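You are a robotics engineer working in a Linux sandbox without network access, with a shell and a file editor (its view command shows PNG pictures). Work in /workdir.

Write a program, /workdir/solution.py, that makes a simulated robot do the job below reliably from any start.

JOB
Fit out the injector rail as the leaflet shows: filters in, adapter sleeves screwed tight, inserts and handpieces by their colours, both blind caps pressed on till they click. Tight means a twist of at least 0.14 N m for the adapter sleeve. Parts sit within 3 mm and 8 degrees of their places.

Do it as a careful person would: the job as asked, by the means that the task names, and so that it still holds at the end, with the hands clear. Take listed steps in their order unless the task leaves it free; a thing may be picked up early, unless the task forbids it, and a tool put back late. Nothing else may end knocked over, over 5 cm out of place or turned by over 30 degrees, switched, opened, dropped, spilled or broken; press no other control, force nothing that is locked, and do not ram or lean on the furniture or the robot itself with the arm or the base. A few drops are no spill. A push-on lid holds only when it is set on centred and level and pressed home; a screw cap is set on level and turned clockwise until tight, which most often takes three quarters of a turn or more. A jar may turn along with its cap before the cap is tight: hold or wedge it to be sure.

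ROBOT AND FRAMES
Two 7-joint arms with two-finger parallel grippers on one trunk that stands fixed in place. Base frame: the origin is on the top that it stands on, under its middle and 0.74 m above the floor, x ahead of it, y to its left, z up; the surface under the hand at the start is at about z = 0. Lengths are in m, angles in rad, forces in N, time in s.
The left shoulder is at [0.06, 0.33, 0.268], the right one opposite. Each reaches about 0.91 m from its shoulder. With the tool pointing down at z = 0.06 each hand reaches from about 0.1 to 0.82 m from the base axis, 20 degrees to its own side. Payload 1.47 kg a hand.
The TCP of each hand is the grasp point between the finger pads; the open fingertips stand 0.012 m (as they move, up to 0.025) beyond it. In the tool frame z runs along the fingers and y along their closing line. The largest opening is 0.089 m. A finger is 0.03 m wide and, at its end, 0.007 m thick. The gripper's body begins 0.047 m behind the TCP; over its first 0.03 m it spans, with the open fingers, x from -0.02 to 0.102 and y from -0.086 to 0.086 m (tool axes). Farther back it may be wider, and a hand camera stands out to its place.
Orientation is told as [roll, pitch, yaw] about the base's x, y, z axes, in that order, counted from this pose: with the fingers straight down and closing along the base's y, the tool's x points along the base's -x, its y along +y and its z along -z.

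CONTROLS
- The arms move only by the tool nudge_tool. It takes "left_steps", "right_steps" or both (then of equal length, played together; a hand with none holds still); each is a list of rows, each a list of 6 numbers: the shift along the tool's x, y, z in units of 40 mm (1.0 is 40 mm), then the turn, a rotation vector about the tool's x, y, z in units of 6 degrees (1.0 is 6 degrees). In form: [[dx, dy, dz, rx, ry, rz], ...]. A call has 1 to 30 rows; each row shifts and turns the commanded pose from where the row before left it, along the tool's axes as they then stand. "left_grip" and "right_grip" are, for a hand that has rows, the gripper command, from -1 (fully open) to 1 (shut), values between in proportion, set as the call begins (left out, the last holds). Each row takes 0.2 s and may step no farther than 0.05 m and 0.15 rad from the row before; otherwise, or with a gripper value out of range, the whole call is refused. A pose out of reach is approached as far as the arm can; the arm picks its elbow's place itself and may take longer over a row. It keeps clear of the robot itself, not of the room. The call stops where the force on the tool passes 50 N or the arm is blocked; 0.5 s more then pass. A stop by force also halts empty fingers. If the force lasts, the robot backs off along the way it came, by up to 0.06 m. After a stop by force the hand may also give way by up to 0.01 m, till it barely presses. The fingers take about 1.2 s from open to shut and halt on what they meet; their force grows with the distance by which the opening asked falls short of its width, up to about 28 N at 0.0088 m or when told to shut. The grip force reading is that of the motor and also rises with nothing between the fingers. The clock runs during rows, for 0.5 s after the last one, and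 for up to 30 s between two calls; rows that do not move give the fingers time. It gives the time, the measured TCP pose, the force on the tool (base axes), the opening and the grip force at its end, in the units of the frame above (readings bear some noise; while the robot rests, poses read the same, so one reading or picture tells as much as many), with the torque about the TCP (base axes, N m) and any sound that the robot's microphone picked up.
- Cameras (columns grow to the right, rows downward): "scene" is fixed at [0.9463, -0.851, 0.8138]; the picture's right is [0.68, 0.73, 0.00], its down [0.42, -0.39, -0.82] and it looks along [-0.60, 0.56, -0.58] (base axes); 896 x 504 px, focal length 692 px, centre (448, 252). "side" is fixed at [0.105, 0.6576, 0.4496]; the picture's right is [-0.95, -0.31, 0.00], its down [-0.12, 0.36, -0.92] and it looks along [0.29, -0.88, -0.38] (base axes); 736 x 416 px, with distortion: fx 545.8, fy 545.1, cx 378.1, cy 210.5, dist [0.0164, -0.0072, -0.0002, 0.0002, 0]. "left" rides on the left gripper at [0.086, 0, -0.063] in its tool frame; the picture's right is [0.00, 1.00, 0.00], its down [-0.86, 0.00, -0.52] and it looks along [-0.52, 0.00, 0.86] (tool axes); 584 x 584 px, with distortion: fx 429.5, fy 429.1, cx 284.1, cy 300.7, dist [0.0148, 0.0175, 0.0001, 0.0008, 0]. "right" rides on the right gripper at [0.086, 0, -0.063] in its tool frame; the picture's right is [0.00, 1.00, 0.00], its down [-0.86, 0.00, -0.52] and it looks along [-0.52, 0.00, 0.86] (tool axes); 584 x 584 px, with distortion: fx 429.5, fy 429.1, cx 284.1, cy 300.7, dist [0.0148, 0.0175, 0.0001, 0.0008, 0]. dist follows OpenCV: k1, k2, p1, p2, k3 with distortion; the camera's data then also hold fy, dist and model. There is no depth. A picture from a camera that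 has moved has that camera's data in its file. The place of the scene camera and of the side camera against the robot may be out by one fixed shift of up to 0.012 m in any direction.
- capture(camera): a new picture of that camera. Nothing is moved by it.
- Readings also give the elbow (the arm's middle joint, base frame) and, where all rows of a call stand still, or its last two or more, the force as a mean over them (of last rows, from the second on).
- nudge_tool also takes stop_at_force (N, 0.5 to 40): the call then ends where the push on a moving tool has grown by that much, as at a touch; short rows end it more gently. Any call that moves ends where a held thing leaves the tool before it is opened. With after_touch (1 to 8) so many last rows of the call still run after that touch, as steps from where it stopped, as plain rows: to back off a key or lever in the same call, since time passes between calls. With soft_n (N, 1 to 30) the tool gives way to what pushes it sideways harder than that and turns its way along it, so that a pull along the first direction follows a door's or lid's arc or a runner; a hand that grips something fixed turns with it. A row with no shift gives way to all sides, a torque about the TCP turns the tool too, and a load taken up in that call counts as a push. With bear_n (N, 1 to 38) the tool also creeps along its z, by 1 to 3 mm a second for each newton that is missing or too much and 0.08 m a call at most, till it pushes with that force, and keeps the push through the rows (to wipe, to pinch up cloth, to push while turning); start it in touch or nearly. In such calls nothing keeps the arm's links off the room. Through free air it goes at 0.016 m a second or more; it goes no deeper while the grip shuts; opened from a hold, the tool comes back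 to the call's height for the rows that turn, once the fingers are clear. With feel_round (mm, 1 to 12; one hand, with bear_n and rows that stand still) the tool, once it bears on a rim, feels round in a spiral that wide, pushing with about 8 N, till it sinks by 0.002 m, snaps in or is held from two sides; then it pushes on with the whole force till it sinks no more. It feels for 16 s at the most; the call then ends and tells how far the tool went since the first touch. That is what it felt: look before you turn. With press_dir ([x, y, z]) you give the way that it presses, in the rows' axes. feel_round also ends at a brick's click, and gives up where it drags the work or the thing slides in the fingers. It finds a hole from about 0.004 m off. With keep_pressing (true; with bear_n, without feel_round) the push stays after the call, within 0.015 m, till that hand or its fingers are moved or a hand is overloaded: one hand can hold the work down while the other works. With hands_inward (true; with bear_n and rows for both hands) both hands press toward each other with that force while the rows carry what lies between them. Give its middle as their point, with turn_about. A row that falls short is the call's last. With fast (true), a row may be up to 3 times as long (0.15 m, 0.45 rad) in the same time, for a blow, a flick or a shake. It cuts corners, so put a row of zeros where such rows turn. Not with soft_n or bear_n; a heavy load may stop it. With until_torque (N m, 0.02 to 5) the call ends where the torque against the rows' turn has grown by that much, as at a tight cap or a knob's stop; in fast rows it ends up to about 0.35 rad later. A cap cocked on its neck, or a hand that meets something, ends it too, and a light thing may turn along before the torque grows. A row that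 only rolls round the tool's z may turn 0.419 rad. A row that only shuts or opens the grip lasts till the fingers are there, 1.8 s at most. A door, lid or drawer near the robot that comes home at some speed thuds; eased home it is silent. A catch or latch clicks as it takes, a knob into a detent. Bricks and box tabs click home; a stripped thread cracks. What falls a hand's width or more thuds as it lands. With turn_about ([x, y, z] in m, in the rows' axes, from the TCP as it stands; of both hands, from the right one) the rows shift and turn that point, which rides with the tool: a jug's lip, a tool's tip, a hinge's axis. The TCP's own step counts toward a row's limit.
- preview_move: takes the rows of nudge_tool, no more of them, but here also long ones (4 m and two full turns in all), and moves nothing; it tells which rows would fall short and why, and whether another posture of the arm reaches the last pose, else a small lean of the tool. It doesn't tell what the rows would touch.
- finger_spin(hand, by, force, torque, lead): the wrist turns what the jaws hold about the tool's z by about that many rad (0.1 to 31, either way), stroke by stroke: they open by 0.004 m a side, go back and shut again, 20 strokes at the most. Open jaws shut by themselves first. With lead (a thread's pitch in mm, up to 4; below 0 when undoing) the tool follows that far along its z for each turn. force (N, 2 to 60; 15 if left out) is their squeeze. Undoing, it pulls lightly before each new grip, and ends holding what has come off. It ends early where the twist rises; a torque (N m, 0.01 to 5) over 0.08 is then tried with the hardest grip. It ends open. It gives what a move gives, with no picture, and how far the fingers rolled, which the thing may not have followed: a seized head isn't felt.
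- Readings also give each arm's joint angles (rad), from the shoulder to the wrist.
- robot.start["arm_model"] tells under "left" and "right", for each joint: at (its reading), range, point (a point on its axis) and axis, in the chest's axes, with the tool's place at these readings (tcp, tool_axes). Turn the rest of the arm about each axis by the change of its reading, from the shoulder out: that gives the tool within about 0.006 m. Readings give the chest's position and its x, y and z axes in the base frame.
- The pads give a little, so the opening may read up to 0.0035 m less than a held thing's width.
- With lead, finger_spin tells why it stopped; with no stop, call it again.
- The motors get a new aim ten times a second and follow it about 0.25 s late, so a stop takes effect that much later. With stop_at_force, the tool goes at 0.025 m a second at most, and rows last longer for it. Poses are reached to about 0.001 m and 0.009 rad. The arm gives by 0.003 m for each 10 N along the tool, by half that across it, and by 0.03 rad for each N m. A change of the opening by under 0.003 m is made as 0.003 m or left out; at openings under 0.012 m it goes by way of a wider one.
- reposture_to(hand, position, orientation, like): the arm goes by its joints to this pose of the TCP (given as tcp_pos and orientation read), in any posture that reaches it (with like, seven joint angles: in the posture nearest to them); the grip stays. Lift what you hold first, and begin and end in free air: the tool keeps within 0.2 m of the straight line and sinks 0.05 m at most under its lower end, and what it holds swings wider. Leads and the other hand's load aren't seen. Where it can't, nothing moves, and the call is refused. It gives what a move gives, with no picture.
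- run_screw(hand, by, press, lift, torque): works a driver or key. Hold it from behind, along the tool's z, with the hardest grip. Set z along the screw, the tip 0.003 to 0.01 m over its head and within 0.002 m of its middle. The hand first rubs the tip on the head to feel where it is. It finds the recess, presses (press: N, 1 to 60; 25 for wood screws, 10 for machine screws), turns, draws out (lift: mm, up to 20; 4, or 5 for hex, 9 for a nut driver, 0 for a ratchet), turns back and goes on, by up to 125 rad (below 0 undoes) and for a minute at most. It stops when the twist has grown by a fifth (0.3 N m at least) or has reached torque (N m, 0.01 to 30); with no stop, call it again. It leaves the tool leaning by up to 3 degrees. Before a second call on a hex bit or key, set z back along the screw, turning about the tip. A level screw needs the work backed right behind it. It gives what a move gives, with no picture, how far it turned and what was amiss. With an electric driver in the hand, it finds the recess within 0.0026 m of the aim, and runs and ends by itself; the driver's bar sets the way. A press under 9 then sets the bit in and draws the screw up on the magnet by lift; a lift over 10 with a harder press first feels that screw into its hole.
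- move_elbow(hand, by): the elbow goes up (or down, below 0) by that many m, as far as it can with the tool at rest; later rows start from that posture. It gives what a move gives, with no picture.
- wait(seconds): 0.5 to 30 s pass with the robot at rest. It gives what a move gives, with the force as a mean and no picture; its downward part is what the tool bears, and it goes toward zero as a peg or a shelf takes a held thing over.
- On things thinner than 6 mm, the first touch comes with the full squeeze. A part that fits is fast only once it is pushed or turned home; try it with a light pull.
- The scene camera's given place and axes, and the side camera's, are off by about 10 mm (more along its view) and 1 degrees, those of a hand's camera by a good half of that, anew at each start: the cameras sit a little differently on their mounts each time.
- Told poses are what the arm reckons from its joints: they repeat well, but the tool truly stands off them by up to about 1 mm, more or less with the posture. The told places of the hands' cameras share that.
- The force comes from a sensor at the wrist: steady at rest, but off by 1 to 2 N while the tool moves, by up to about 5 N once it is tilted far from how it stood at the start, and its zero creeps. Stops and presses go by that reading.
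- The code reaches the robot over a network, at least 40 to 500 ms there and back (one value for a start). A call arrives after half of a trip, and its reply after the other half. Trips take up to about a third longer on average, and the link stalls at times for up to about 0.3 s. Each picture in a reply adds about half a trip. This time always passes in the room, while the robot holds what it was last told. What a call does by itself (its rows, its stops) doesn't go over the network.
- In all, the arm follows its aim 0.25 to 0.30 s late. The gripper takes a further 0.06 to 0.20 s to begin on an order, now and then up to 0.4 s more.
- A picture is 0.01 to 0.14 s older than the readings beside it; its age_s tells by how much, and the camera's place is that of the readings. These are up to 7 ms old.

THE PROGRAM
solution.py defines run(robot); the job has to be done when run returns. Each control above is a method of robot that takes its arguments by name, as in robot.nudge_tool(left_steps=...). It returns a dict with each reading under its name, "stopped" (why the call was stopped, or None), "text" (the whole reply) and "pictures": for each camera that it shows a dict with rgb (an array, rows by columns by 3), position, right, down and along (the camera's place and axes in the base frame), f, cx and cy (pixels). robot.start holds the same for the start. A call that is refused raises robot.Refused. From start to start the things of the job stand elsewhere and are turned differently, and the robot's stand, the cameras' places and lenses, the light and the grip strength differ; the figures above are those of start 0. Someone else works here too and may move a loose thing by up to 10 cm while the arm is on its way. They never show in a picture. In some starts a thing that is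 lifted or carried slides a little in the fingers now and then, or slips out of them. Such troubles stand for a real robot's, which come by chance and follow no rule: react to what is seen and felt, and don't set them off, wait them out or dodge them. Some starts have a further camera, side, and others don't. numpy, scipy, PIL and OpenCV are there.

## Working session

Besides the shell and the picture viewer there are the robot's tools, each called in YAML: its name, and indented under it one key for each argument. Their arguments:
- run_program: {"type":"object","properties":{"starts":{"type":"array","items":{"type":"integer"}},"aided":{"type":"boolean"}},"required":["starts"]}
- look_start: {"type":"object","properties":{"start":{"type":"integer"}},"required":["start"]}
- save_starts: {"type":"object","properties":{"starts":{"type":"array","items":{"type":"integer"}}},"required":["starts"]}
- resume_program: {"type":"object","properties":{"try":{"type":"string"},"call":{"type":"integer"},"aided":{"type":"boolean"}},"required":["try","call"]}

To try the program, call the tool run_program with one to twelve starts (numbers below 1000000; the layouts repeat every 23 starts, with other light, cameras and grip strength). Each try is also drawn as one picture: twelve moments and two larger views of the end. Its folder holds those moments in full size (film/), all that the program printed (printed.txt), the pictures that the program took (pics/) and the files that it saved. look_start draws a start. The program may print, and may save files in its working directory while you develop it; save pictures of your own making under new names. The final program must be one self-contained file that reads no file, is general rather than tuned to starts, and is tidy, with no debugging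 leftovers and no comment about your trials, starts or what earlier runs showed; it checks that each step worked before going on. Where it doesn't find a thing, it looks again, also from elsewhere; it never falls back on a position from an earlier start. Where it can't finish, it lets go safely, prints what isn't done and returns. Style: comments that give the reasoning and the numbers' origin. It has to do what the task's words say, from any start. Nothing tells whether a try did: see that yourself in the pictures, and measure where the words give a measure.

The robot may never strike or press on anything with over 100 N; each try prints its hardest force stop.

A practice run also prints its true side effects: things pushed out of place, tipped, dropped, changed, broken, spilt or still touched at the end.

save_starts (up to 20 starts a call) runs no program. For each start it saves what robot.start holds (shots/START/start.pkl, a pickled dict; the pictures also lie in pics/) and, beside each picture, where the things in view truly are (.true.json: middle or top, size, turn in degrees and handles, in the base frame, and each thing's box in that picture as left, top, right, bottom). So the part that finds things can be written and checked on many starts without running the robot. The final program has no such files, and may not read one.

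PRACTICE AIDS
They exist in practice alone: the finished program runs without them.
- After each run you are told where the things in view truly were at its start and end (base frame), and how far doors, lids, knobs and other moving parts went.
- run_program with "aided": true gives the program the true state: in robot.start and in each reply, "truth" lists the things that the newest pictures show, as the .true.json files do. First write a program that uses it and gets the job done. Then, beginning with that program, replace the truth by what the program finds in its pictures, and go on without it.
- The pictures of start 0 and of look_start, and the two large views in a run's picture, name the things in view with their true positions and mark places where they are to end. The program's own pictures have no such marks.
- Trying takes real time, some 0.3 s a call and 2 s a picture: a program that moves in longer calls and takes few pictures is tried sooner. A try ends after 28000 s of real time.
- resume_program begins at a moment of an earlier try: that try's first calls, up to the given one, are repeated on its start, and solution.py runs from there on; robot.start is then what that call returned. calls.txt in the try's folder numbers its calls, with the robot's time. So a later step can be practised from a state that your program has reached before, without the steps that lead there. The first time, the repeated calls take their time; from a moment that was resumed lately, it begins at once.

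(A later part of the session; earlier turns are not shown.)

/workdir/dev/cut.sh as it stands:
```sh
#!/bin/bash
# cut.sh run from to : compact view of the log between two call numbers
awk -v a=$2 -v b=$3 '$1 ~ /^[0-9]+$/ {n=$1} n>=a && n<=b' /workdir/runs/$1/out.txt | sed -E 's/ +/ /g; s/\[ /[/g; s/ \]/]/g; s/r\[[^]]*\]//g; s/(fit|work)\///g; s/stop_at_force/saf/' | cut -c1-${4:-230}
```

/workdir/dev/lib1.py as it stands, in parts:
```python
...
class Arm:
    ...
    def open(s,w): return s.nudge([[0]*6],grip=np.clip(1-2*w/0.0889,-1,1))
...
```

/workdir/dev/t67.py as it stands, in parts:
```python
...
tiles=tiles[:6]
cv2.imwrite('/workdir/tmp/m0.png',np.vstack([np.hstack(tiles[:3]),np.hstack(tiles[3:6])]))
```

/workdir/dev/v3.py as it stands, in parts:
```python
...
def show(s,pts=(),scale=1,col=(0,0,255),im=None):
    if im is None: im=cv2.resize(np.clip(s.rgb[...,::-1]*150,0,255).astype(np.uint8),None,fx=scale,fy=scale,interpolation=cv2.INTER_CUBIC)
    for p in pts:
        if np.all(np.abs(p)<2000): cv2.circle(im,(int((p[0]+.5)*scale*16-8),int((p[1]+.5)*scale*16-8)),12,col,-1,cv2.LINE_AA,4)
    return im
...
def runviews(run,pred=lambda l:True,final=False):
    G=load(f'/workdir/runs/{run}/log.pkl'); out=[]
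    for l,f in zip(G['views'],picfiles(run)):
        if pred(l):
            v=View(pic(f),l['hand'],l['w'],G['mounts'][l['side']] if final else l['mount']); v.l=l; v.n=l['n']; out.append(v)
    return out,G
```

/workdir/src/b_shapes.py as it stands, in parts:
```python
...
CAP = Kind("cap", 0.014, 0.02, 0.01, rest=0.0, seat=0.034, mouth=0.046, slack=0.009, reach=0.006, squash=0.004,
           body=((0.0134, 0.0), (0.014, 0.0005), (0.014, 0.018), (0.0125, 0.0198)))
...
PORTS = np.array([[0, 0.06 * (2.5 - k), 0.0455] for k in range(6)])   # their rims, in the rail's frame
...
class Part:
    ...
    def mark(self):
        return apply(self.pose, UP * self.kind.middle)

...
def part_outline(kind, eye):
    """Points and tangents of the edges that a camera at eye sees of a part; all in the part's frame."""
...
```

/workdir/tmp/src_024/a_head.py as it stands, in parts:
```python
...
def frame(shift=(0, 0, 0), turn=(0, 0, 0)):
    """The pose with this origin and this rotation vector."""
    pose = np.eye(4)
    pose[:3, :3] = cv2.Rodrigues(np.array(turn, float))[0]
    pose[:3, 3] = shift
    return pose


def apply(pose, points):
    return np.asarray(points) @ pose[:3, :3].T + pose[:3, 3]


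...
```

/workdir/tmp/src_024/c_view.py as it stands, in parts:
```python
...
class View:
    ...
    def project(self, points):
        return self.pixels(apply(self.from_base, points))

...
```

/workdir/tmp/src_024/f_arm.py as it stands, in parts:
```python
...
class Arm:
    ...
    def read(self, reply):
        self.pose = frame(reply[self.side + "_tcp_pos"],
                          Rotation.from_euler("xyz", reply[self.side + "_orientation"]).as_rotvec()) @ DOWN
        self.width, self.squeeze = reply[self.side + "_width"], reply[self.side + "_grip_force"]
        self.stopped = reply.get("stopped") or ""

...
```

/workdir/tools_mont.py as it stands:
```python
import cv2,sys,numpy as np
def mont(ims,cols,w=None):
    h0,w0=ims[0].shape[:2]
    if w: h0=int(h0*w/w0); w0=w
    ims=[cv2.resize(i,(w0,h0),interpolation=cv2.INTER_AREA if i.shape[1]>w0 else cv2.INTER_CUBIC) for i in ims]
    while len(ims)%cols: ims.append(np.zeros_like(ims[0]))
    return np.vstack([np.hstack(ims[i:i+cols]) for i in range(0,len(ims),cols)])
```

```bash
cd /workdir && dev/cut.sh 024_start111 295 346 330; echo; dev/cut.sh 024_start112 315 328 330; cat runs/024_start111/printed.txt | head -30; ls runs/024_start111
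```

```text
295 910s l transfer/take/open_to {'left_grip': 0.46} [0.3601 -0.086 0.0313] w 0.0256 5.4 F [0.3 1. 1.1] q7 -1.8 
 take -> way(z 0.132 mid [0.3106 -0.0383]) 2.2s
296 911s l transfer/go [0.36 -0.0857 0.0357] w 0.0256 4.9 F [0.5 1. 0.3] q7 -1.8 
297 917s l transfer/go [0.2646 0.0095 0.1313] w 0.0256 4.6 F [0.4 0.7 0.7] q7 -1.5 
298 look l pose-aim [-0.1 -0.8 -0.6] [0. -1. 0.]
 see_held (view <cap [0.2645 0.0094 0.1001] 0.00>) -> <cap [0.2645 0.0094 0.1001] 0.00> 0.0s
299 918s l set_in/go [0.2648 0.0095 0.1323] w 0.0256 5.2 F [0.5 0.9 0.3] q7 -1.5 
300 922s l set_in/feel {'saf': 4.0} [0.2649 0.0092 0.0766] w 0.0276 9.8 F [0.3 1. 0.5] q7 -1.4 stopped in row 16 (left hand): the force on the tool changed by as much as was asked; the commanded pose now lies on the row's line, as far along as t 
301 924s l set_in/go [0.2644 0.0101 0.1327] w 0.0276 9.6 F [0.5 0.8 0.6] q7 -1.4 
302 look l pose-aim [-0.3 0.2 0.5] [-1. 1. -4.]
 see_held (view <cap [0.2642 0.0102 0.1015] 0.00>) -> <cap [0.2642 0.0102 0.1015] 0.00> 0.0s
303 925s l set_in/go [0.2644 0.01 0.1323] w 0.0276 10.1 F [0.6 0.7 0.5] q7 -1.4 
304 930s l set_in/feel {'saf': 4.0} [0.2647 0.0102 0.0662] w 0.0276 9.1 F [0.7 1.1 1.1] q7 -1.4 stopped in row 18 (left hand): the force on the tool changed by as much as was asked; the commanded pose now lies on the row's line, as far along as t 
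 set_in -> None 0.3s
 transfer -> None 2.6s
305 931s l attempt/fasten/let_go/open_to {'left_grip': 0.06} [0.2647 0.0102 0.0661] w 0.042 0.1 F [0.5 1. 0.5] q7 -1.4 
306 932s l attempt/fasten/let_go [0.2643 0.0107 0.1093] w 0.042 0.1 F [0.5 0.9 0.2] q7 -1.4 
307 934s l fasten/press_on/open_to {'left_grip': 1.0} [0.2644 0.0107 0.1089] w 0.0 22.4 F [0.5 0.8 0.8] q7 -1.4 
308 935s l press_on/go [0.2643 0.0108 0.097] w 0.0 22.3 F [0.5 0.8 0.6] q7 -1.4 
309 937s l press_on/feel {'saf': 4.0} [0.2647 0.0103 0.0796] w 0.0 21.9 F [0.7 0.6 1.3] q7 -1.4 stopped in row 7 (left hand): the force on the tool changed by as much as was asked; the commanded pose now lies on the row's line, as far along as th 
310 939s l fasten/press_on/press {'bear_n': 38} [0.265 0.0099 0.0784] w 0.0 21.9 F [-8.7 15.8 39.] q7 -1.4 snap
311 940s l fasten/press_on [0.264 0.0113 0.0919] w 0.0 22.5 F [0.5 0.7 0.5] q7 -1.4 
312 942s l press_on/feel {'saf': 4.0} [0.2641 0.0115 0.0785] w 0.0 22.0 F [0.2 1.5 2.] q7 -1.4 stopped in row 5 (left hand): the force on the tool changed by as much as was asked; the commanded pose now lies on the row's line, as far along as th 
313 943s l fasten/press_on [0.2651 0.0112 0.1273] w 0.0 22.9 F [0.7 0.8 0.5] q7 -1.5 
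314 945s l fasten/press_on/open_to {'left_grip': 0.06} [0.2652 0.011 0.1271] w 0.042 0.1 F [0.4 0.8 0.6] q7 -1.5 
 press_on -> 0.0012 0.0s
315 look l pose-aim [0.7 0.4 0.] [3. 7. 1.]
 locate (view <cap [0.2646 0.0105 0.034] 0.00> 0.0040) -> <cap [0.2653 0.0102 0.034] 0.85> 0.0s
 sits ( cap 0) -> True 0.1s
 fit ( cap 0) -> None 3.3s
 search -> (<cap [0.3251 -0.1905 0.] 1.00>) 0.0s
 next_move ( (<cap [0.3251 -0.1905 0.] 1.00>) left) -> Move(right <cap [0.3251 -0.1905 0.] 1.00> y-170p0r0 -> <cap [0.2652 -0.2894 0.034] 0.00> y-130p0r0 w 0.028 hover 0.067) 0.4s
316 947s l bring/park/rise [0.2648 0.0119 0.3297] w 0.042 0.0 F [0.5 0.9 0.8] q7 -1.5 
317 950s l take/bring/park/reposture [0.2996 0.5 0.3597] w 0.042 0.0 F [0.1 0.8 0.5] q7 -0.6 
318 952s r transfer/take/bring/reposture [0.3249 -0.1903 0.3302] w 0.0888 0.0 F [-0.9 -0.1 0.2] q7 0.3 
319 look r pose-aim [0.3 0.1 0.3] [2. 3. 5.]
 note + () - () 1.2s
321 956s r transfer/take/open_to {'right_grip': 0.06} [0.3254 -0.1908 0.3304] w 0.0423 0.1 F [-0.5 0.1 0.3] q7 0.3 
322 957s r take/go [0.3251 -0.1903 0.1805] w 0.0423 0.1 F [-0.4 0. 0.4] q7 0.3 
323 958s r take/go [0.3248 -0.1913 0.0736] w 0.0423 0.1 F [-0.6 -0.4 0.] q7 0.3 
324 look r pose-aim [-0.2 -0.6 -0.] [3. 1. -1.]
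 locate (view <cap [0.3251 -0.1905 0.] 1.00> 0.0080) -> <cap [0.325 -0.1906 0.] 1.00> 0.0s
325 962s r take/feel {'saf': 4.0} [0.3254 -0.1908 0.0309] w 0.0423 0.1 F [-0.7 -0.1 -0.1] q7 0.3 
326 963s r transfer/take/open_to {'right_grip': 0.46} [0.3254 -0.1908 0.0311] w 0.0256 5.1 F [-0.9 0.1 0.4] q7 0.3 
 take -> way(z 0.132 mid [0.2998 -0.2452]) 1.5s
327 964s r transfer/go [0.3252 -0.191 0.0357] w 0.0256 5.1 F [-0.6 0. -0.4] q7 0.3 
328 970s r transfer/go [0.2656 -0.2887 0.1319] w 0.0256 5.1 F [-0.7 0.1 0.] q7 -0.5 
329 look r pose-aim [0.1 0.9 0.1] [1. -5. 3.]
 see_held (view <cap [0.265 -0.2888 0.101] 0.00>) -> <cap [0.265 -0.2888 0.101] 0.00> 0.1s
330 971s r set_in/go [0.2656 -0.2887 0.1319] w 0.0256 5.6 F [-0.4 0.3 -0.4] q7 -0.5 
331 975s r set_in/feel {'saf': 4.0} [0.266 -0.2886 0.0762] w 0.0276 10.7 F [-0.2 0.1 0.4] q7 -0.5 stopped in row 16 (right hand): the force on the tool changed by as much as was asked; the commanded pose now lies on the row's line, as far along as 
332 977s r set_in/go [0.2643 -0.2893 0.1321] w 0.0276 10.4 F [-0.7 0.2 0.] q7 -0.5 
333 look r pose-aim [-0.3 0.3 0.4] [-1. 2. -2.]
 see_held (view <cap [0.2646 -0.2891 0.1014] 0.00>) -> <cap [0.2646 -0.2891 0.1014] 0.00> 0.1s
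334 978s r set_in/go [0.2643 -0.2892 0.1321] w 0.0276 10.5 F [-0.4 0.3 0.] q7 -0.5 
335 983s r set_in/feel {'saf': 4.0} [0.2655 -0.2891 0.0662] w 0.0276 10.6 F [-0.6 -0.1 0.2] q7 -0.5 stopped in row 18 (right hand): the force on the tool changed by as much as was asked; the commanded pose now lies on the row's line, as far along as 
 set_in -> None 0.3s
 transfer -> None 1.8s
336 984s r attempt/fasten/let_go/open_to {'right_grip': 0.06} [0.2655 -0.2891 0.0662] w 0.042 0.0 F [-0.6 0. -0.1] q7 -0.5 
337 985s r attempt/fasten/let_go [0.2649 -0.2891 0.1096] w 0.042 0.1 F [-0.4 0.2 0.2] q7 -0.5 
338 987s r fasten/press_on/open_to {'right_grip': 1.0} [0.2652 -0.289 0.1095] w 0.0 19.4 F [-0.7 0.1 0.2] q7 -0.5 
339 988s r press_on/go [0.2652 -0.2894 0.0972] w 0.0 19.7 F [-0.5 0.2 0.4] q7 -0.5 
340 990s r press_on/feel {'saf': 4.0} [0.2653 -0.2895 0.0799] w 0.0 19.2 F [-1.5 0.2 1.5] q7 -0.5 stopped in row 7 (right hand): the force on the tool changed by as much as was asked; the commanded pose now lies on the row's line, as far along as t snap
341 992s r fasten/press_on/press {'bear_n': 38} [0.2656 -0.2895 0.0798] w 0.0 22.2 F [-19.4 -2.9 36.3] q7 -0.5 
342 993s r fasten/press_on [0.2651 -0.2896 0.0949] w 0.0 19.5 F [-0.9 -0.1 0.1] q7 -0.5 
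343 995s r press_on/feel {'saf': 4.0} [0.2653 -0.2897 0.0798] w 0.0 18.9 F [-1.1 0.4 1.1] q7 -0.5 stopped in row 5 (right hand): the force on the tool changed by as much as was asked; the commanded pose now lies on the row's line, as far along as t 
344 996s r fasten/press_on [0.2645 -0.2896 0.1271] w 0.0 19.1 F [-0.8 -0.1 0.3] q7 -0.5 
345 998s r fasten/press_on/open_to {'right_grip': 0.06} [0.2647 -0.2896 0.1271] w 0.0416 0.1 F [-0.9 0. 0.4] q7 -0.5 
 press_on -> 0.0025 0.0s
346 look r pose-aim [-0.5 0. -0.3] [-4. 4. -2.]
 locate (view <cap [0.2653 -0.2894 0.034] 0.00> 0.0040) -> <cap [0.2648 -0.2904 0.034] 0.96> 0.0s
 sits ( cap 5) -> True 0.1s
 fit ( cap 5) -> None 2.3s
 search -> (<red insert [0.3224 -0.3077 0.] 0.92>) 0.0s
 next_move ( (<red insert [0.3224 -0.3077 0.] 0.92>) right) -> Move(right <red insert [0.3224 -0.3077 0.] 0.92> y170p0r0 -> <red insert [0.2648 -0.0493 0.063] 0.00> y170p0r0 w 0.032 hover 0.070) 0.2s

315 942s r transfer/go [0.2648 -0.2901 0.132] w 0.0253 4.2 F [0.7 0. -0.2] q7 -2.1 
316 look r pose-aim [-0.1 -0.2 0.3] [-3. 2. -4.]
 see_held (view <cap [0.2651 -0.2899 0.1011] 0.00>) -> <cap [0.2651 -0.2899 0.1011] 0.00> 0.1s
317 944s r set_in/go [0.265 -0.29 0.1321] w 0.0253 4.5 F [0.5 0.2 -0.2] q7 -2.1 
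318 948s r set_in/feel {'saf': 4.0} [0.265 -0.2903 0.0659] w 0.0275 11.6 F [1.3 -0.6 0.7] q7 -2.1 stopped in row 18 (right hand): the force on the tool changed by as much as was asked; the commanded pose now lies on the row's line, as far along as 
 set_in -> None 0.2s
 transfer -> None 3.3s
319 950s r attempt/fasten/let_go/open_to {'right_grip': 0.06} [0.265 -0.2903 0.0658] w 0.042 0.1 F [0.5 -0.1 0.2] q7 -2.1 
320 951s r attempt/fasten/let_go [0.2653 -0.2904 0.1095] w 0.042 0.0 F [0.6 -0.3 0.2] q7 -2.1 
321 953s r fasten/press_on/open_to {'right_grip': 1.0} [0.2653 -0.2904 0.1092] w 0.0 21.6 F [0.5 -0.1 0.] q7 -2.1 
322 954s r press_on/go [0.2651 -0.2902 0.0971] w 0.0 21.2 F [0.6 -0.3 -0.2] q7 -2.1 
323 956s r press_on/feel {'saf': 4.0} [0.2654 -0.2896 0.0797] w 0.0 22.0 F [0.4 -0.1 0.8] q7 -2.1 stopped in row 7 (right hand): the force on the tool changed by as much as was asked; the commanded pose now lies on the row's line, as far along as t 
324 958s r fasten/press_on/press {'bear_n': 38} [0.2658 -0.2899 0.0784] w 0.0 21.8 F [-17.5 -1.8 37.4] q7 -2.1 snap
325 959s r fasten/press_on [0.2639 -0.2903 0.095] w 0.0 21.0 F [0.8 0. 0.] q7 -2.1 
326 961s r press_on/feel {'saf': 4.0} [0.2639 -0.2904 0.0788] w 0.0 21.2 F [0.2 -0.1 1.2] q7 -2.1 stopped in row 5 (right hand): the force on the tool changed by as much as was asked; the commanded pose now lies on the row's line, as far along as t 
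327 962s r fasten/press_on [0.2643 -0.2903 0.1276] w 0.0 21.4 F [0.8 -0.1 -0.1] q7 -2.1 
328 964s r fasten/press_on/open_to {'right_grip': 0.06} [0.2643 -0.2903 0.1274] w 0.042 0.1 F [0.7 -0.1 -0.2] q7 -2.1 
 press_on -> 0.0015 0.0s
sleeve: the right arm can't get there: it found no way there; nothing moved
sleeve: the right arm can't get there: it found no way there; nothing moved
sleeve: the right arm can't reach all of the way
calls.txt
film
film.png
log.pkl
out.txt
pics
printed.txt
solution.py
```

```bash
cd /workdir && cat dev/v3.py; ls runs/024_start111/pics | wc -l; ls runs/024_start111/pics | tail -5; sed -n 338,346p runs/024_start111/calls.txt | cut -c1-400
```

```text
import sys,glob,json; sys.path.insert(0,'/workdir')
for f in sorted(glob.glob('/workdir/src/[a-y]_*.py')): exec(compile(open(f).read(),f,'exec'))
import pickle,time
from tools_mont import mont
np.set_printoptions(precision=4, suppress=True, linewidth=170)
def load(p): return pickle.load(open(p,'rb'))
def show(s,pts=(),scale=1,col=(0,0,255),im=None):
    if im is None: im=cv2.resize(np.clip(s.rgb[...,::-1]*150,0,255).astype(np.uint8),None,fx=scale,fy=scale,interpolation=cv2.INTER_CUBIC)
    for p in pts:
        if np.all(np.abs(p)<2000): cv2.circle(im,(int((p[0]+.5)*scale*16-8),int((p[1]+.5)*scale*16-8)),12,col,-1,cv2.LINE_AA,4)
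    return im
def crop(v,part,txt='',n=200):
    p,t=part_outline(part.kind,apply(inv(part.pose),v.pos)); u=v.project(apply(part.pose,p)); sc=n/max(np.ptp(u,axis=0).max()*1.8,40)
    im=cv2.getRectSubPix(show(v,u,sc),(n,n),tuple(map(float,(u.min(0)+u.max(0))/2*sc))); cv2.putText(im,txt,(2,12),0,0.4,(0,255,255),1); return im
def views_of(L,side,names=None,mount=CAMERA):
    L=[l for l in L if l['side']==side]; rot=lambda p:Rotation.from_matrix(np.c_[p['right'],p['down'],p['along']]).as_matrix()@CAMERA[:3,:3].T
    off=np.median([rot(l['pic']).T@(l['pic']['position']-l['p']) for l in L],0); out=[]
    for l in L:
        if names and l['name'] not in names: continue
        h=np.eye(4); h[:3,:3]=rot(l['pic']); h[:3,3]=l['pic']['position']-h[:3,:3]@off
        v=View(l['pic'],h,l['w'],mount); v.l=l; out.append(v)
    return out
def truth(s):
    T={}
    for f in glob.glob(f'/workdir/shots/{s%23}/pics/*.true.json'):
        d=json.load(open(f)); d=d if isinstance(d,list) else d.get('things',d)
        for t in d: T[t['name'],tuple(t['centre'])]=1
    return list(T)
def picfiles(run): return sorted([f[:-4] for f in glob.glob(f'/workdir/runs/{run}/pics/*.png') if not f.split('/')[-1].startswith('000')],key=lambda f:int(f.split('/')[-1].split('_')[0]))[-len(load(f'/workdir/runs/{run}/log.pkl')['views']):]
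def pic(f):
    d=json.load(open(f+'.json')); d['rgb']=cv2.imread(f+'.png')[...,::-1]; return d
def runviews(run,pred=lambda l:True,final=False):
    G=load(f'/workdir/runs/{run}/log.pkl'); out=[]
    for l,f in zip(G['views'],picfiles(run)):
        if pred(l):
            v=View(pic(f),l['hand'],l['w'],G['mounts'][l['side']] if final else l['mount']); v.l=l; v.n=l['n']; out.append(v)
    return out,G
232
603_right.png
604_right.json
604_right.png
605_right.json
605_right.png
338 989.8 s nudge_tool
339 991.8 s nudge_tool
340 992.9 s nudge_tool
341 994.8 s nudge_tool
342 996.0 s nudge_tool
343 997.7 s nudge_tool
344 997.9 s capture
345 1000.2 s nudge_tool
346 1002.0 s reposture_to
```

```bash
cd /workdir && cat src/b_shapes.py src/g_bench.py
```

```text
# ---------------------------------------------------------------------------------------------
# What the things look like. All sizes were measured in close, calibrated hand-camera pictures.
# ---------------------------------------------------------------------------------------------

@dataclass(frozen=True)
class Kind:
    name: str
    radius: float
    height: float
    middle: float       # height of the point by which it is found: its middle, or that of a handpiece's coloured band
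    rest: float         # height of its underside where it waits (on the bench or in its holder)
    seat: float         # height of its underside once it is fitted
    mouth: float        # height of the rim that it goes into or onto
    slack: float        # first touch no higher than this above the seat: it is in, not on that rim
    reach: float        # how far above its underside the fingertips end when they take it
    body: tuple = ()    # (radius, z) of the circles that make its silhouette
    belts: tuple = ()   # circles round its side, of which only the near half shows
    rim: tuple = ()     # the circle that shows on its upper end
    hole: tuple = ()    # and the one on its underside
    streaks: tuple = ()  # stretches of its side where lines run along it
    grooves: tuple = ()  # and where they run round it
    sunk: float = 0.0   # how deep it stands in its holder
    slope: float = 0.0  # how its axis rises when it lies on its side
    squash: float = 0.0  # rubber is held this much under its width, all else with a full squeeze


FILTER = Kind("filter", 0.006, 0.024, 0.012, rest=0.004, seat=0.034, mouth=0.046, slack=0.004, reach=0.0155, sunk=0.008,
              body=((0.005, 0.0), (0.006, 0.0015), (0.006, 0.0225), (0.005, 0.024)), rim=(0.005, 0.024), hole=(0.005, 0.0))
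SLEEVE = Kind("sleeve", 0.016, 0.043, 0.0215, rest=0.0, seat=0.0345, mouth=0.046, slack=0.007, reach=0.026,
              body=((0.016, 0.0), (0.016, 0.0418)), rim=(0.0133, 0.0412), hole=(0.011, 0.0),
              streaks=((0.001, 0.022),), grooves=((0.0235, 0.0305),))
CAP = Kind("cap", 0.014, 0.02, 0.01, rest=0.0, seat=0.034, mouth=0.046, slack=0.009, reach=0.006, squash=0.004,
           body=((0.0134, 0.0), (0.014, 0.0005), (0.014, 0.018), (0.0125, 0.0198)))
INSERT = Kind("insert", 0.016, 0.026, 0.013, rest=0.0, seat=0.063, mouth=0.0775, slack=0.006, reach=0.0165, squash=0.004,
              body=((0.0123, 0.0017), (0.0159, 0.0157), (0.0159, 0.0259)), rim=(0.01, 0.0246), slope=0.26)
HANDPIECE = Kind("handpiece", 0.0095, 0.119, 0.0368, rest=0.006, seat=0.066, mouth=0.089, slack=0.005, reach=0.052,
                 sunk=0.024, belts=((0.0095, 0.0014), (0.0098, 0.0308), (0.0098, 0.0427)),
                 streaks=((0.0, 0.031), (0.064, 0.11)))

HUES = {"red": 0, "yellow": 47, "green": 138, "blue": 218}   # degrees, with the bench taken as grey
PORTS = np.array([[0, 0.06 * (2.5 - k), 0.0455] for k in range(6)])   # their rims, in the rail's frame
UPENDED, LYING, UPRIGHT = -1, 0, 1   # a part's stance; a quarter turn takes it from one to the next


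@dataclass(eq=False)
class Part:
    kind: Kind
    colour: str     # a key of HUES, or "" for filters, sleeves and caps
    pose: np.ndarray
    score: float = 0.0

    @property
    def pos(self):
        return self.pose[:3, 3]

    @property
    def mark(self):
        return apply(self.pose, UP * self.kind.middle)

    @property
    def stance(self):
        return int(self.pose[2, 2] / 0.95)

    @property
    def heading(self):
        """As seen from above: where its own x points if it is upright, and its upper end if it is lying."""
        return yaw_of(self.pose)

    def overlaps(self, other):
        return apart(self.mark, other.mark) < self.kind.radius + other.kind.radius - 0.004

    def at(self, pose):
        return Part(self.kind, self.colour, pose)

    def on_bench(self, spot, heading, stance):
        """The same part as it would rest on this spot."""
        kind = self.kind
        z = {UPENDED: kind.height - kind.middle, LYING: kind.radius, UPRIGHT: kind.middle}[stance]
        return self.at(tilted(kind, [*spot[:2], z], heading, stance * np.pi / 2))

    def __str__(self):
        return f"{self.colour} {self.kind.name}".strip()


def tilted(kind, mark, heading, rise):
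    """The pose of a part with its middle at the mark and its axis rising by that angle towards heading."""
    return frame(mark, UP * heading) @ frame(turn=[0, np.pi / 2 - rise, 0]) @ frame(-UP * kind.middle)


def strokes(lines, step):
    """Points and tangents along straight edges; the ends are left out, as corners are rounded."""
    points, tangents = [], []
    for a, b in np.array(lines, float):
        count = max(2, int(norm(b - a) / step))
        points.append(a + (b - a) * np.linspace(0.15, 0.85, count)[:, None])
        tangents.append(np.tile((b - a) / norm(b - a), (count, 1)))
    return np.vstack(points), np.vstack(tangents)


def finger_outline(width):
    """The fingers' edges that the hand camera sees against the bench, in the tool frame."""
    y, z = width / 2, tip_depth(width) - 0.0025
    lines = [[(0.016, y + 0.002, z), (0.016, y + 0.0069, z)],
             [(0.016, y + 0.0069, z), (0.016, y + 0.0069, z - 0.014)],
             [(0.0145, y, z + 0.0012), (-0.0145, y, z + 0.0012)],
             [(-0.0145, y, z + 0.0012), (-0.0145, y, z - 0.03)]]
    if width < 0.05:   # only then does the block on a finger's back stand out from behind it
        lines += [[(0.0082, y + 0.0095, z - 0.0092), (0.0082, y + 0.0138, z - 0.0092)],
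                  [(0.0082, y + 0.0138, z - 0.0092), (0.0082, y + 0.0138, z - 0.027)]]
    return strokes(np.concatenate([lines, np.multiply(lines, [1, -1, 1])]), 0.0015)


def part_outline(kind, eye):
    """Points and tangents of the edges that a camera at eye sees of a part; all in the part's frame."""
    along = np.cross(UP, circle(1.0))
    off_axis = norm(eye[:2])

    def sides(circles):
        """The two lines where the sight grazes each straight stretch between these circles."""
        return [strokes([[(r * np.cos(a), r * np.sin(a), z) for z in (low, high)]], 0.003)
                for (r, low), (upper_r, high) in zip(circles, circles[1:]) if abs(r - upper_r) < 0.0005 and off_axis > r
                for a in np.arctan2(eye[1], eye[0]) + np.arccos(r / off_axis) * np.array([-1, 1])]

    near = circle(1.0) @ eye > 0.25 * off_axis
    pieces = [(circle(*ring), along) for ring, end in ((kind.rim, 1), (kind.hole, -1))
              if ring and end * (eye[2] - ring[1]) > 0.3 * off_axis]
    pieces += [(circle(r, z)[near], along[near]) for r, z in kind.belts] + sides(kind.belts)
    if kind.body:
        points, tangents = map(np.vstack, zip(*[(circle(r, z), along) for r, z in kind.body], *sides(kind.body)))
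        # The silhouette is what lies on the convex hull as seen from the eye.
        seen = (points - eye) @ np.linalg.svd([eye])[2].T
        flat = seen[:, 1:] / seen[:, :1]
        faces = ConvexHull(flat).equations
        outer = (flat @ faces[:, :2].T + faces[:, 2]).max(1) > -1e-4
        pieces.append((points[outer], tangents[outer]))
    return tuple(map(np.vstack, zip(*pieces)))


def markings(kind, eye):
    """The lines on a part's steel where it faces the eye: points and tangents of the streaks, and of the grooves."""
    ring = circle(kind.radius, count=24)
    ring = ring[ring @ eye > 0.8 * kind.radius * norm(eye[:2])]
    found = []
    for stretches, tangents in ((kind.streaks, np.tile(UP, (len(ring), 1))), (kind.grooves, np.cross(UP, ring) / kind.radius)):
        levels = [z for low, high in stretches for z in np.arange(low + 0.001, high, 0.0015)]
        if levels:
            found.append((np.vstack([ring + UP * z for z in levels]), np.tile(tangents, (len(levels), 1))))
    return found


def lying_pattern(kind, heading):
    """A lying part as seen from above, in the form that View.matches takes: sides and streaks that stop at its ends."""
    def pattern(x, y, cell):
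        turned = (x + 1j * y) * np.exp(-1j * heading)
        beyond, off = abs(turned.real) - kind.height / 2, abs(turned.imag) / kind.radius
        along = np.maximum(abs(off - 1) * kind.radius < max(cell, 0.001), 0.3 * (off < 1) * bool(kind.streaks))
        along = along * np.select([beyond < 0, beyond < 0.002, beyond < 0.007], [1, 0, -1.5])
        return (((abs(beyond) < 0.0015) & (off < 0.8)) - along) * np.exp(2j * heading)

    return pattern


# ---------------------------------------------------------------------------------------------
# What stands where, and how near the hand comes to it
# ---------------------------------------------------------------------------------------------

AREA = np.array([[-0.08, 0], [0.34, 0.6]])   # where parts are looked for, in the rail's frame: its middle and half sizes


def skin(x, y, z, step):
    """Points on the faces of the box that spans these ranges."""
    points = grid(*[np.linspace(low, high, 2 + int((high - low) / step)) for low, high in (x, y, z)])
    return points[((points == points.min(0)) | (points == points.max(0))).any(1)]


@lru_cache
def hand_points(width):
    """The hand's surface in the tool frame, as measured in the other hand's pictures."""
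    y, z = width / 2, tip_depth(width)
    half = np.vstack([skin((-0.016, 0.016), (y, y + 0.007), (z - 0.04, z), 0.009),              # finger
                      skin((-0.01, 0.01), (y + 0.007, y + 0.014), (z - 0.04, z - 0.01), 0.011),
                      skin((-0.014, 0.014), (y + 0.007, y + 0.02), (z - 0.055, z - 0.04), 0.015),  # its hinge
                      grid([-0.007, 0.007], [y + 0.026], [z - 0.056]),                           # the outer link
                      grid([-0.007, 0.007], [y + 0.032], [z - 0.063]),
                      grid([-0.007, 0.007], [y + 0.037], [z - 0.071]),
                      grid([-0.007, 0.007], [y + 0.042], [z - 0.08, z - 0.095])])
    return np.vstack([half, half * [1, -1, 1],
                      skin((-0.024, 0.024), (-0.04, 0.04), (-0.07, -0.047), 0.025),      # the body
                      skin((-0.037, 0.037), (-0.053, 0.053), (-0.16, -0.08), 0.03),
                      skin((-0.053, -0.03), (-0.018, 0.018), (-0.118, -0.077), 0.03),
                      skin((0.08, 0.114), (-0.015, 0.015), (-0.1, -0.06), 0.02),        # the camera and its bracket
                      grid([0.06], [-0.015, 0.015], [-0.105]),
                      *[circle(0.047, z, 12) for z in (-0.19, -0.23, -0.27)]])            # the wrist


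@lru_cache
def part_points(kind):
    return np.vstack([circle(kind.radius, z, 8) for z in np.linspace(0, kind.height, 2 + int(kind.height / 0.015))])


class Bench:
    """All that is known of the things on the bench."""

    def __init__(self, arms):
        self.rail, self.holders, self.boards = None, [], []
        self.ports = {}       # for each arm, where its own joints and camera put the ports
        self.wanted = {FILTER, SLEEVE, CAP, INSERT, HANDPIECE}    # the kinds of which some are still to be fitted
        self.loose = []
        self.fitted = []      # what sits on the rail, in the order in which it went on
        self.fallen = set()   # the kinds of which one may have fallen
        self.clearings = set()   # (x, y) of spots that a picture has shown bare
        # The robot's own mast between the arms, and their columns with the shoulders on top.
        self.robot = [block(np.eye(4), 0, 0, 0, 0.08, 0.047), block(np.eye(4), 0, 0, 0, 1, 0.022),
                      block(frame([-0.022, 0, 0]), 0.063, 0, 0.095, 0.125, 0.031),
                      block(frame([0.04, 0, 0]), 0.031, 0.023, 0.095, 0.125, 0.005)]
        for arm in arms:
            self.robot += [block(frame(arm.base), 0, 0, 0, 0.17, 0.065), block(frame(arm.base), 0, 0, 0.17, 0.33, 0.085)]

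    def seated(self, arm, kind, colour, port):
        """The part as it is to sit on this port."""
        return Part(kind, colour, frame([*self.ports[arm][port, :2], kind.seat], UP * yaw_of(self.rail)))

    def on_port(self, port):
        return [part for part in self.fitted if apart(part.pos, apply(self.rail, PORTS[port])) < 0.01]

    def waiting(self, kind, colour):
        return [part for part in self.loose if part.kind is kind and part.colour == colour]

    def itself(self, part):
        """All entries that stand for this part: there is only one of each coloured sort."""
        return self.waiting(part.kind, part.colour) if part.colour else [part]

    def rail_blocks(self):
        blocks = [block(self.rail, 0.02, 0.18, 0, 0.032), block(self.rail @ frame([0, -0.19, 0]), 0.008, 0.013, 0, 0.025)]
        blocks += [block(self.rail @ frame([0, y, 0]), 0.046, 0.0125, 0, 0.012) for y in (-0.12, 0.12)]
        return blocks + [block(self.rail @ frame(port), 0, 0, -0.02, 0, 0.01) for port in PORTS]

    @staticmethod
    def part_blocks(part):
        kind = part.kind
        if kind is not HANDPIECE:
            return [block(part.pose, 0, 0, 0, kind.height, kind.radius)]
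        # It tapers above the grip, and its head stands 0.0155 off the axis, towards its own -x.
        head = (0, 0, 0.07, kind.height, 0.013) if part.stance == LYING else (0.0078, 0, 0.07, kind.height, 0.006)
        return [block(part.pose, 0, 0, 0, 0.07, kind.radius), block(part.pose @ frame([-head[0], 0, 0]), *head)]

    def things(self, but=()):
        parts = [part for part in self.loose + self.fitted if part not in but]
        return self.boards + self.holders + self.rail_blocks() + sum(map(self.part_blocks, parts), [])

    def blocks(self, but=()):
        return self.robot + self.things(but)

    def screened(self, view, but):
        """The view, told what may stand in the line of sight."""
        view.screens = [screen for screen in self.blocks(but) if not any(screen is holder for holder in self.holders)]
        return view

    def has_room_for(self, part):
        """Whether a part can be there at all: holes and screws in the fixed things look much like parts."""
        in_holder = part.stance == UPRIGHT and part.pos[2] > 0.002
        solid = self.robot + self.boards + self.rail_blocks() + self.holders * (not in_holder)
        return (clearance(np.array([[*part.mark[:2], 0.005]]), solid) > part.kind.radius - 0.005
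                and (abs(apply(inv(self.rail), part.mark)[:2] - AREA[0]) < AREA[1]).all())

    def fence_off(self):
        """What stands more than 0.08 beyond the area that is looked over is not known, so it all counts as solid."""
        for side in ([1, 0], [0, 1], [0, -1]):
            self.boards.append(block(self.rail @ frame([*AREA[0] + (AREA[1] + 1.08) * side, 0]), 1, 1, 0, 0.25))

    def note(self, view, *sort):
        """Adds the parts that this picture shows, and the fallen ones of that sort (kind, colour) if one is given.

        What it misses is kept, unless bare bench shows in its place.
        """
        found = find_parts(self.screened(view, self.loose))
        self.loose = [part for part in self.loose if not bare(view, part.mark[None], 0.025)[0]]
        if sort and sort[0] is not HANDPIECE:
            found += find_fallen(view, *sort)
        found = [part for part in found if part.kind in self.wanted and self.has_room_for(part)]
        for part in found:
            rivals = [old for old in self.loose if part.overlaps(old)]
            same = [old for old in rivals if (str(old), old.stance == LYING) == (str(part), part.stance == LYING)]
            if any(apart(old.mark, part.mark) < (0.012 if part.score < old.score - 0.2 else 0.005) for old in same):
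                continue
            if all(other in same or other.score <= part.score for other in rivals + found if part.overlaps(other)):
                self.loose = [old for old in self.loose if old not in rivals] + [part]
                if part.stance == UPRIGHT:
                    part.pose[:3, :3] = self.rail[:3, :3]
        spots = apply(self.rail, grid(np.linspace(-0.14, 0.14, 15), np.linspace(-0.36, 0.36, 19), [0]))
        self.clearings |= {(x, y) for x, y, _ in spots[bare(view, spots, 0.04)]}

    def add_holders(self):
        """The tray and the stand lie under the rows of filters and handpieces."""
        for kind, half_width, overhang, height in ((FILTER, 0.015, 0.022, 0.012), (HANDPIECE, 0.023, 0.026, 0.03)):
            row = [part.pos * [1, 1, 0] for part in self.loose if part.kind is kind]
            for a, b in combinations(row, 2):
                if apart(a, b) < 0.06:
                    pose = frame((a + b) / 2, UP * np.arctan2(*(b - a)[1::-1]))
                    self.holders.append(block(pose, apart(a, b) / 2 + overhang, half_width, 0, height))
```

```bash
cd /workdir && cat > dev/t70.py <<'E'
exec(open('dev/v3.py').read())
ims=[]
for run,lo,hi in (('024_start111',314,350),('024_start112',328,331)):
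    V,G=runviews(run,lambda l: lo<=l['n']<=hi or l['n']>590,True)
    for v in V:
        for port in (0,5):
            p=apply(G['rail'],PORTS[port]); part=Part(CAP,'',frame([*p[:2],CAP.seat]))
            u=v.project(part.mark[None])[0]
            if 30<u[0]<550 and 30<u[1]<550 and norm(v.pos-part.mark)<0.4 and norm(v.hand[:3,3]-part.mark)>0.05:
                pp,t=part_outline(part.kind,apply(inv(part.pose),v.pos)); uu=v.project(apply(part.pose,pp)); sc=260/max(np.ptp(uu,axis=0).max()*1.8,40)
                im=cv2.getRectSubPix(show(v,[],sc),(260,260),tuple(map(float,(uu.min(0)+uu.max(0))/2*sc))); cv2.putText(im,f'{run[-3:]} n{v.n} p{port}',(2,12),0,0.4,(0,255,255),1); ims.append(im)
print(len(ims))
ims=ims[:12]
while len(ims)%4: ims.append(ims[0]*0)
cv2.imwrite('tmp/m0.png',np.vstack([np.hstack(ims[i:i+4]) for i in range(0,len(ims),4)]))
E
python3 dev/t70.py
```

```text
7
```

View /workdir/tmp/m0.png

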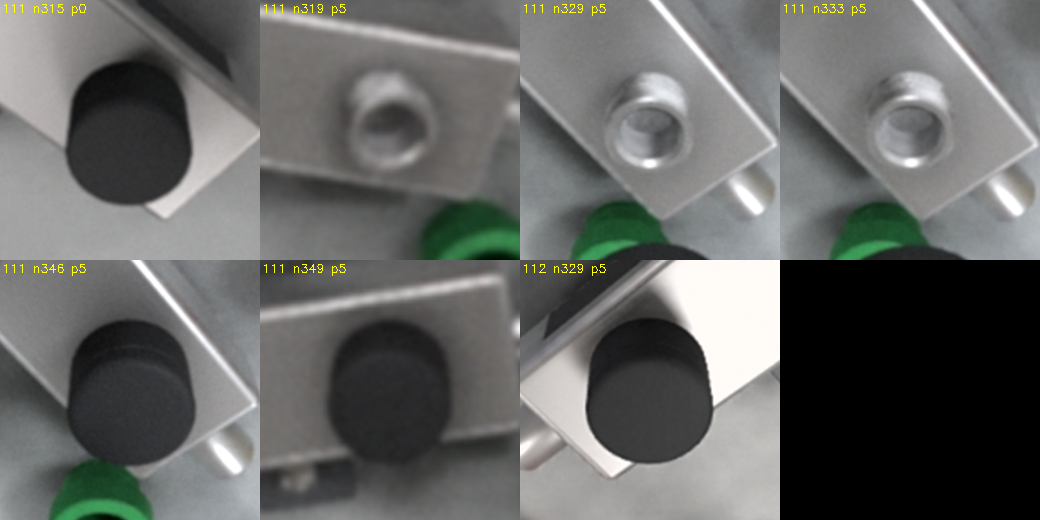

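```bash
cd /workdir && cat tmp/ed.py && grep -ahoE "(snap|thud|click|crack|clatter|[a-z]+ sound)[a-z ,]*$" runs/02*/out.txt | sort | uniq -c; cat src/h_plan.py
```

```text
def sub(path, old, new):
    path='/workdir/src/'+path.removesuffix('.py')+'.py'; s=open(path).read(); assert s.count(old)==1, (path, s.count(old), old[:70]); open(path,'w').write(s.replace(old,new))
def between(path, a, b, new):
    path='/workdir/src/'+path.removesuffix('.py')+'.py'; s=open(path).read(); i=s.index(a); j=s.index(b,i) if b else len(s); open(path,'w').write(s[:i]+new+s[j:])
     29 snap
     15 thud
      1 thud, thud


# ---------------------------------------------------------------------------------------------
# Planning: which hand takes a part, how, and along which way
# ---------------------------------------------------------------------------------------------

YAWS = np.radians(np.arange(0, 360, 10))
PITCHES = np.radians([0, -10, 10, -18, 18, -26, -34, -42])
CORNER_PITCHES = np.radians([52, 58, 47, -35])  # at either end of a quarter turn the camera still clears the bench
LEAN_COST = 8   # for each rad: an upright hand holds best, so it leans only where it can't get there otherwise
AIR = 0.007     # between a part and each of the open fingers
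HOVER = 0.055   # from this high over its seat, a held part no longer hides the seat from the camera


def standoff(part, grip):
    """The pose on the way to this grip from which the part is looked at, with the fingertips above it."""
    return backed(grip, (0.045 if part.stance == LYING else part.kind.height - part.kind.reach + 0.03) / -grip[2, 2])


def way_out(part, grip, z=TRAVEL):
    """The way up from a grip. A part may stand under an overhang, so the hand first draws well back."""
    return way_up(grip, z, 0.075 if part.stance == LYING else 0.15)


def lifted(part, grip):
    """The grip raised until the part is out of its holder."""
    return raised(grip, part.kind.sunk + 0.005)


def likeness(first, second):
    """How alike two poses of the tool are turned: 1 if the same, near 0 if they differ by a radian."""
    return np.exp(-(norm(turn_between(first, second)) / 0.5) ** 2)


def lowest_cost(options):
    return min((cost for cost, _ in options), default=np.inf)


@dataclass
class Move:
    """One part from one place to another."""
    arm: Arm
    part: Part
    target: Part        # the same part as it is to end
    held: np.ndarray    # its pose in the tool frame
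    width: float        # its size between the pads
    air: float = AIR
    hover: float = HOVER    # the carry ends this far above the target; 0 if it is only drawn along the bench
    port: int = None    # None for a move to another spot on the bench
    way: list = None    # the tool's poses from just above the grip to above the goal, once the part is taken

    @property
    def grip(self):
        return self.part.pose @ inv(self.held)

    @property
    def goal(self):
        return self.target.pose @ inv(self.held)

    @property
    def opening(self):
        return self.width + 2 * self.air

    @property
    def hold(self):
        return self.width - self.part.kind.squash if self.part.kind.squash else 0.0


class Planner:
    """Plans the moves for one step. It weighs options as (cost, move); a cost under 4 is an easy move."""

    def __init__(self, arms, bench, port):
        self.arms, self.bench, self.port = arms, bench, port
        self.busy = None    # the arm that is at work; changing to the other one takes time
        self.failed = []    # moves that did not work
        self.detours = 0    # how many moves have only led to another spot on the bench

    def costs(self, arm, paths, opening, but):
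        """How awkward each of these paths of the hand is, and inf where it won't do.

        Less than 12 mm between the hand and anything else costs, and so do a joint within 0.4 rad of its
        stop and work near the other arm.
        """
        paths = np.array(paths)
        leeway = np.minimum(arm.leeway(paths[:, 0], self.bench.things(but)), arm.leeway(paths[:, -1]))
        costs, able = np.full(len(paths), np.inf), leeway > 0.02
        if able.any():
            points = np.array([np.vstack([apply(pose, hand_points(opening)) for pose in path]) for path in paths[able]])
            room = clearance(points, self.bench.blocks(but), 0.012)
            crowding = np.maximum(0.3 - norm(paths[able, 0, :2, 3] - arm.base[:2] * [1, -1], axis=1), 0)
            cost = (0.012 - room) / 0.004 + np.maximum(0.4 - leeway[able], 0) + 10 * crowding
            costs[able] = np.where((room > 0.0005) & (points[..., 2].min(1) > 0.001), cost, np.inf)
        return costs

    def taking_costs(self, arm, part, grips, opening):
        paths, sights = [], []
        for grip in grips:
            out, top = way_out(part, lifted(part, grip))
            paths.append([grip, lifted(part, grip), backed(grip, 0.04), standoff(part, grip), out, top])
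            sights.append(np.linspace(part.mark, apply(standoff(part, grip), CAMERA[:3, 3]), 20))
        costs = self.costs(arm, paths, opening, self.bench.itself(part))
        costs += 2 * (clearance(np.array(sights), self.bench.blocks(self.bench.itself(part))) < 0.003)
        if part.kind is HANDPIECE and part.stance == UPRIGHT:
            # Its head has to point roughly along the pads, or it meets the finger links.
            askew = np.arcsin(np.minimum(abs(np.array(grips)[:, :3, 1] @ part.pose[:3, 0]), 1))
            costs = np.where(askew < np.radians(35), costs + 2 * askew, np.inf)
            # From nearly straight above, its body hides its band.
            costs += [3 * (apart(sight[0], sight[-1]) < 0.3 * norm(sight[0] - sight[-1])) for sight in sights]
        for move in self.failed:
            if move.arm is arm and apart(move.part.pos, part.pos) < 0.02:
                costs += [0.5 + 2 * likeness(move.grip, grip) for grip in grips]
        return costs

    def can_take(self, move):
        return np.isfinite(self.taking_costs(move.arm, move.part, [move.grip], move.opening)[0])

    def giving_costs(self, moves):
        arm, part, port, paths = moves[0].arm, moves[0].part, moves[0].port, []
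        for move in moves:
            goal = move.goal
            # Sleeves are screwed, and caps and inserts pressed, with the hand upright.
            upright = tool_pose(goal[:3, 3], yaw_of(goal)) if port is not None and not part.kind.sunk else goal
            paths.append([goal, upright, backed(goal, 0.04), standoff(move.target, goal), raised(goal, move.hover)])
        but = self.bench.itself(part) + ([] if port is None else self.bench.on_port(port))
        costs = self.costs(arm, paths, moves[0].opening, but)
        for failed in self.failed:
            costs += [(failed.arm is arm) * likeness(failed.goal, path[0]) for path in paths]
        return costs

    def options(self, arm, part, grips, extra, targets, width, air=AIR, **how):
        """The better ones of these grips, which cost so much extra, each with each of the targets (part: its cost)."""
        taking = self.taking_costs(arm, part, grips, width + 2 * air) + extra + 0.25 * (arm is not self.busy)
        pairs = [(taking[k] + cost, Move(arm, part, target, inv(grips[k]) @ part.pose, width, air, **how))
                 for k in np.argsort(taking)[:max(3, 36 // (len(targets) or 1))] if np.isfinite(taking[k])
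                 for target, cost in targets.items()]
        giving = self.giving_costs([move for _, move in pairs]) if pairs else []
        return [(first + second + 0.1 * norm(turn_between(move.grip, move.goal)), move)
                for (first, move), second in zip(pairs, giving) if np.isfinite(second)]

    def fitting(self, parts, turns):
        """Moves that bring one of these upright parts to the port, turned by one of these angles against the rail."""
        options = []
        for pitch, arm, part in product(PITCHES, self.arms, parts):
            kind, extra = part.kind, LEAN_COST * abs(pitch)
            if extra <= lowest_cost(options):
                seat = self.bench.seated(arm, kind, part.colour, self.port).pose
                options += self.options(arm, part, [grip_pose(kind, part.pos, part.heading + yaw, pitch) for yaw in YAWS],
                                        extra, {part.at(seat @ frame(turn=UP * turn)): 0 for turn in turns},
                                        2 * kind.radius, hover=kind.mouth - kind.seat + HOVER, port=self.port)
        return options

    def room(self, part, poses):
        """How much space the part has round it in each of these poses."""
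        points = np.array([apply(pose, part_points(part.kind)) for pose in poses])
        return clearance(points, self.bench.blocks(self.bench.itself(part)))

    def places(self, part, stance):
        """The part in that stance in a few roomy clearings, each with what it would cost to take it from there."""
        clearings = sorted(self.bench.clearings)
        if not clearings:
            return {}
        spots, poses = [], np.array([frame([x, y, 0]) for x, y in clearings])
        for pose in poses[np.argsort(0.1 * norm(poses[:, :3, 3] - part.mark, axis=1) - self.room(part, poses))]:
            if all(apart(pose[:3, 3], spot) > 0.07 for spot in spots):
                spots.append(pose[:3, 3])
        places = [part.on_bench(spot, yaw, stance) for spot in spots[:8] for yaw in YAWS[::4]]
        grips = [[corner_grip(place, pitch) for pitch in CORNER_PITCHES[[0, -1]]] if stance != UPRIGHT else
                 [grip_pose(part.kind, place.pos, place.heading + turn) for turn in (0, np.pi)] for place in places]
        paths = [[grip, *way_out(place, grip, 0.25)] for place, pair in zip(places, grips) for grip in pair]
        costs = np.hstack([self.costs(arm, paths, 2 * (part.kind.radius + AIR), self.bench.itself(part)).reshape(-1, 2)
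                           for arm in self.arms])
        # One good grip is needed there, and more of them leave more choice.
        costs = costs.min(1) + 0.5 * np.isinf(costs).sum(1)
        roomy = self.room(part, [place.pose for place in places]) > 0.025
        return {place: cost for place, cost, fits in zip(places, costs, roomy) if fits and np.isfinite(cost)}

    def turning(self, part):
        """Moves that stand a lying part on its end, or lay an upended one on its side.

        A hand that came from above would end level, with its body in the bench. So it takes the part leaning
        one way, and sets it down leaning the other way.
        """
        width = 2 * part.kind.radius
        if part.kind is HANDPIECE and (self.room(part, [part.pose])[0] < 0.002 or part.mark[2] > width / 2 + 0.002):
            return []   # it may be propped on something, at an angle that isn't known well enough
        if part.stance == UPENDED:
            # It is round, so it may be taken to face the way in which a hand leans best.
            ways = [part.on_bench(part.mark, yaw, UPENDED) for yaw in YAWS]
            grips = [corner_grip(way, CORNER_PITCHES[0]) for way in ways]
            costs = np.min([self.taking_costs(arm, part, grips, width + 2 * AIR) for arm in self.arms], axis=0)
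            part.pose = ways[costs.argmin()].pose
        grips, places = [corner_grip(part, pitch) for pitch in CORNER_PITCHES], self.places(part, part.stance + 1)
        return sum((self.options(arm, part, grips, 0, places, width) for arm in self.arms), [])

    def shifting(self, part):
        """Moves that bring a part as it is to a clearing, where it can be taken in a better way."""
        kind = part.kind
        places = {place: cost for place, cost in self.places(part, part.stance).items() if apart(place.mark, part.mark) > 0.04}
        if part.stance != LYING:
            # An upended part is taken low down, where an insert has its flange.
            foot = part.pos if part.stance == UPRIGHT else np.r_[part.pos[:2], foothold(kind.height) - kind.reach]
            yaws, pitches = grid(part.heading + YAWS, PITCHES).T
            ways = [([grip_pose(kind, foot, *angles) for angles in zip(yaws, pitches)],
                     LEAN_COST * abs(pitches), 2 * kind.radius)]
        else:
            # What has rolled against something lies along it, and has its ends free.
            sizes = [(0, 2 * kind.radius)] + [(np.pi / 2, kind.height)] * (kind is not HANDPIECE)
            turns, asides, pitches = grid([0, np.pi], [0, 0.008, -0.008, 0.013, -0.013, 0.0165, -0.0165],
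                                          np.radians([0, -20, 20, 35])).T
            ways = [([lying_grip(part, *way, 0, width, width + 2 * AIR) for way in zip(turns + across, asides, pitches)],
                     50 * abs(asides) + 3 * abs(pitches), width) for across, width in sizes]
        return sum((self.options(arm, part, grips, extra + 2 * (1 + self.detours), places, width)
                    for arm, (grips, extra, width) in product(self.arms, ways)), [])

    def drawing_out(self, part):
        """Moves that nip a lying part where it is too close to something, and draw it away along the bench."""
        shifts, width, air = np.vstack([circle(0.03, count=12), circle(0.05, count=12)]), 2 * part.kind.radius, 0.0025
        room = np.array([self.room(part, [frame(share * shift) @ part.pose for share in (0, 0.1, 0.3, 0.6, 1)])
                         for shift in shifts])
        freed = (room.min(1) > room[:, 0] - 0.001) & (room[:, -1] > room[:, 0] + 0.005)
        places = [part.at(frame(shifts[k]) @ part.pose) for k in np.argsort(-room[:, -1]) if freed[k]][:2]
        grips = [lying_grip(part, turn, aside, 0, roll, width, width + 2 * air)
                 for turn, aside, roll in grid([0, np.pi], [0, 0.02, -0.02], np.radians([0, -18, 18, -33, 33]))]
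        return sum((self.options(arm, part, grips, 6, dict.fromkeys(places, 0), width, air, hover=0.0)
                    for arm in self.arms), [])

    def next_move(self, parts, busy):
        """The best move towards getting one of these parts onto the port, or None."""
        self.busy, upright = busy, [part for part in parts if part.stance == UPRIGHT]
        # A handpiece is to face as on the leaflet; the other parts are round.
        facing = any(part.kind is HANDPIECE for part in upright)
        options = self.fitting(upright, [0] if facing else YAWS[::2])
        for moves, stances, easy in ((self.turning, (UPENDED, LYING), 4), (self.shifting, (UPENDED, LYING, UPRIGHT), 4),
                                     (self.drawing_out, (LYING,), 8)):
            for part in parts:
                if part.stance in stances and lowest_cost(options) > easy:
                    options += moves(part)
        if facing and lowest_cost(options) > 14:
            options = self.fitting(upright, YAWS[::2]) or options
        return min(options, key=lambda option: option[0])[1] if options else None

    def routes(self, move):
        """Ways from the grip to above the goal, the plainest first.

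        Each runs as low as leaves 0.02 of room, so that a part that slips has little way to fall.
        """
        arm, part, end = move.arm, move.part, raised(move.goal, move.hover)
        if not move.hover:
            yield [move.grip, end]
            return
        start, blocks = lifted(part, move.grip), self.bench.blocks(self.bench.itself(part))
        load = apply(move.held, part_points(part.kind))
        if part.kind is HANDPIECE:   # its smooth taper may slide down between the pads
            load = np.vstack([load, apply(move.held, circle(part.kind.radius, -0.03, 8))])
        body = np.vstack([hand_points(move.width), load])
        for needed, righting, bulge in product((0.02, 0.006), (0, 1), (0, 0.06, -0.06, 0.12, -0.12, 0.18, -0.18)):
            for z in np.arange(max(start[2, 3], end[2, 3]), TRAVEL + 0.04, 0.03):
                out, top = way_out(part, start, z)
                over = [top] + arm.arc(top, raised(end, z - end[2, 3]), bulge, righting)
                if (clearance(np.vstack([apply(pose, body) for pose in over]), blocks, needed) >= needed
                        and arm.leeway(over, self.bench.things()).min() > 0):
                    yield [start, out, *over, end]
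                    break
```

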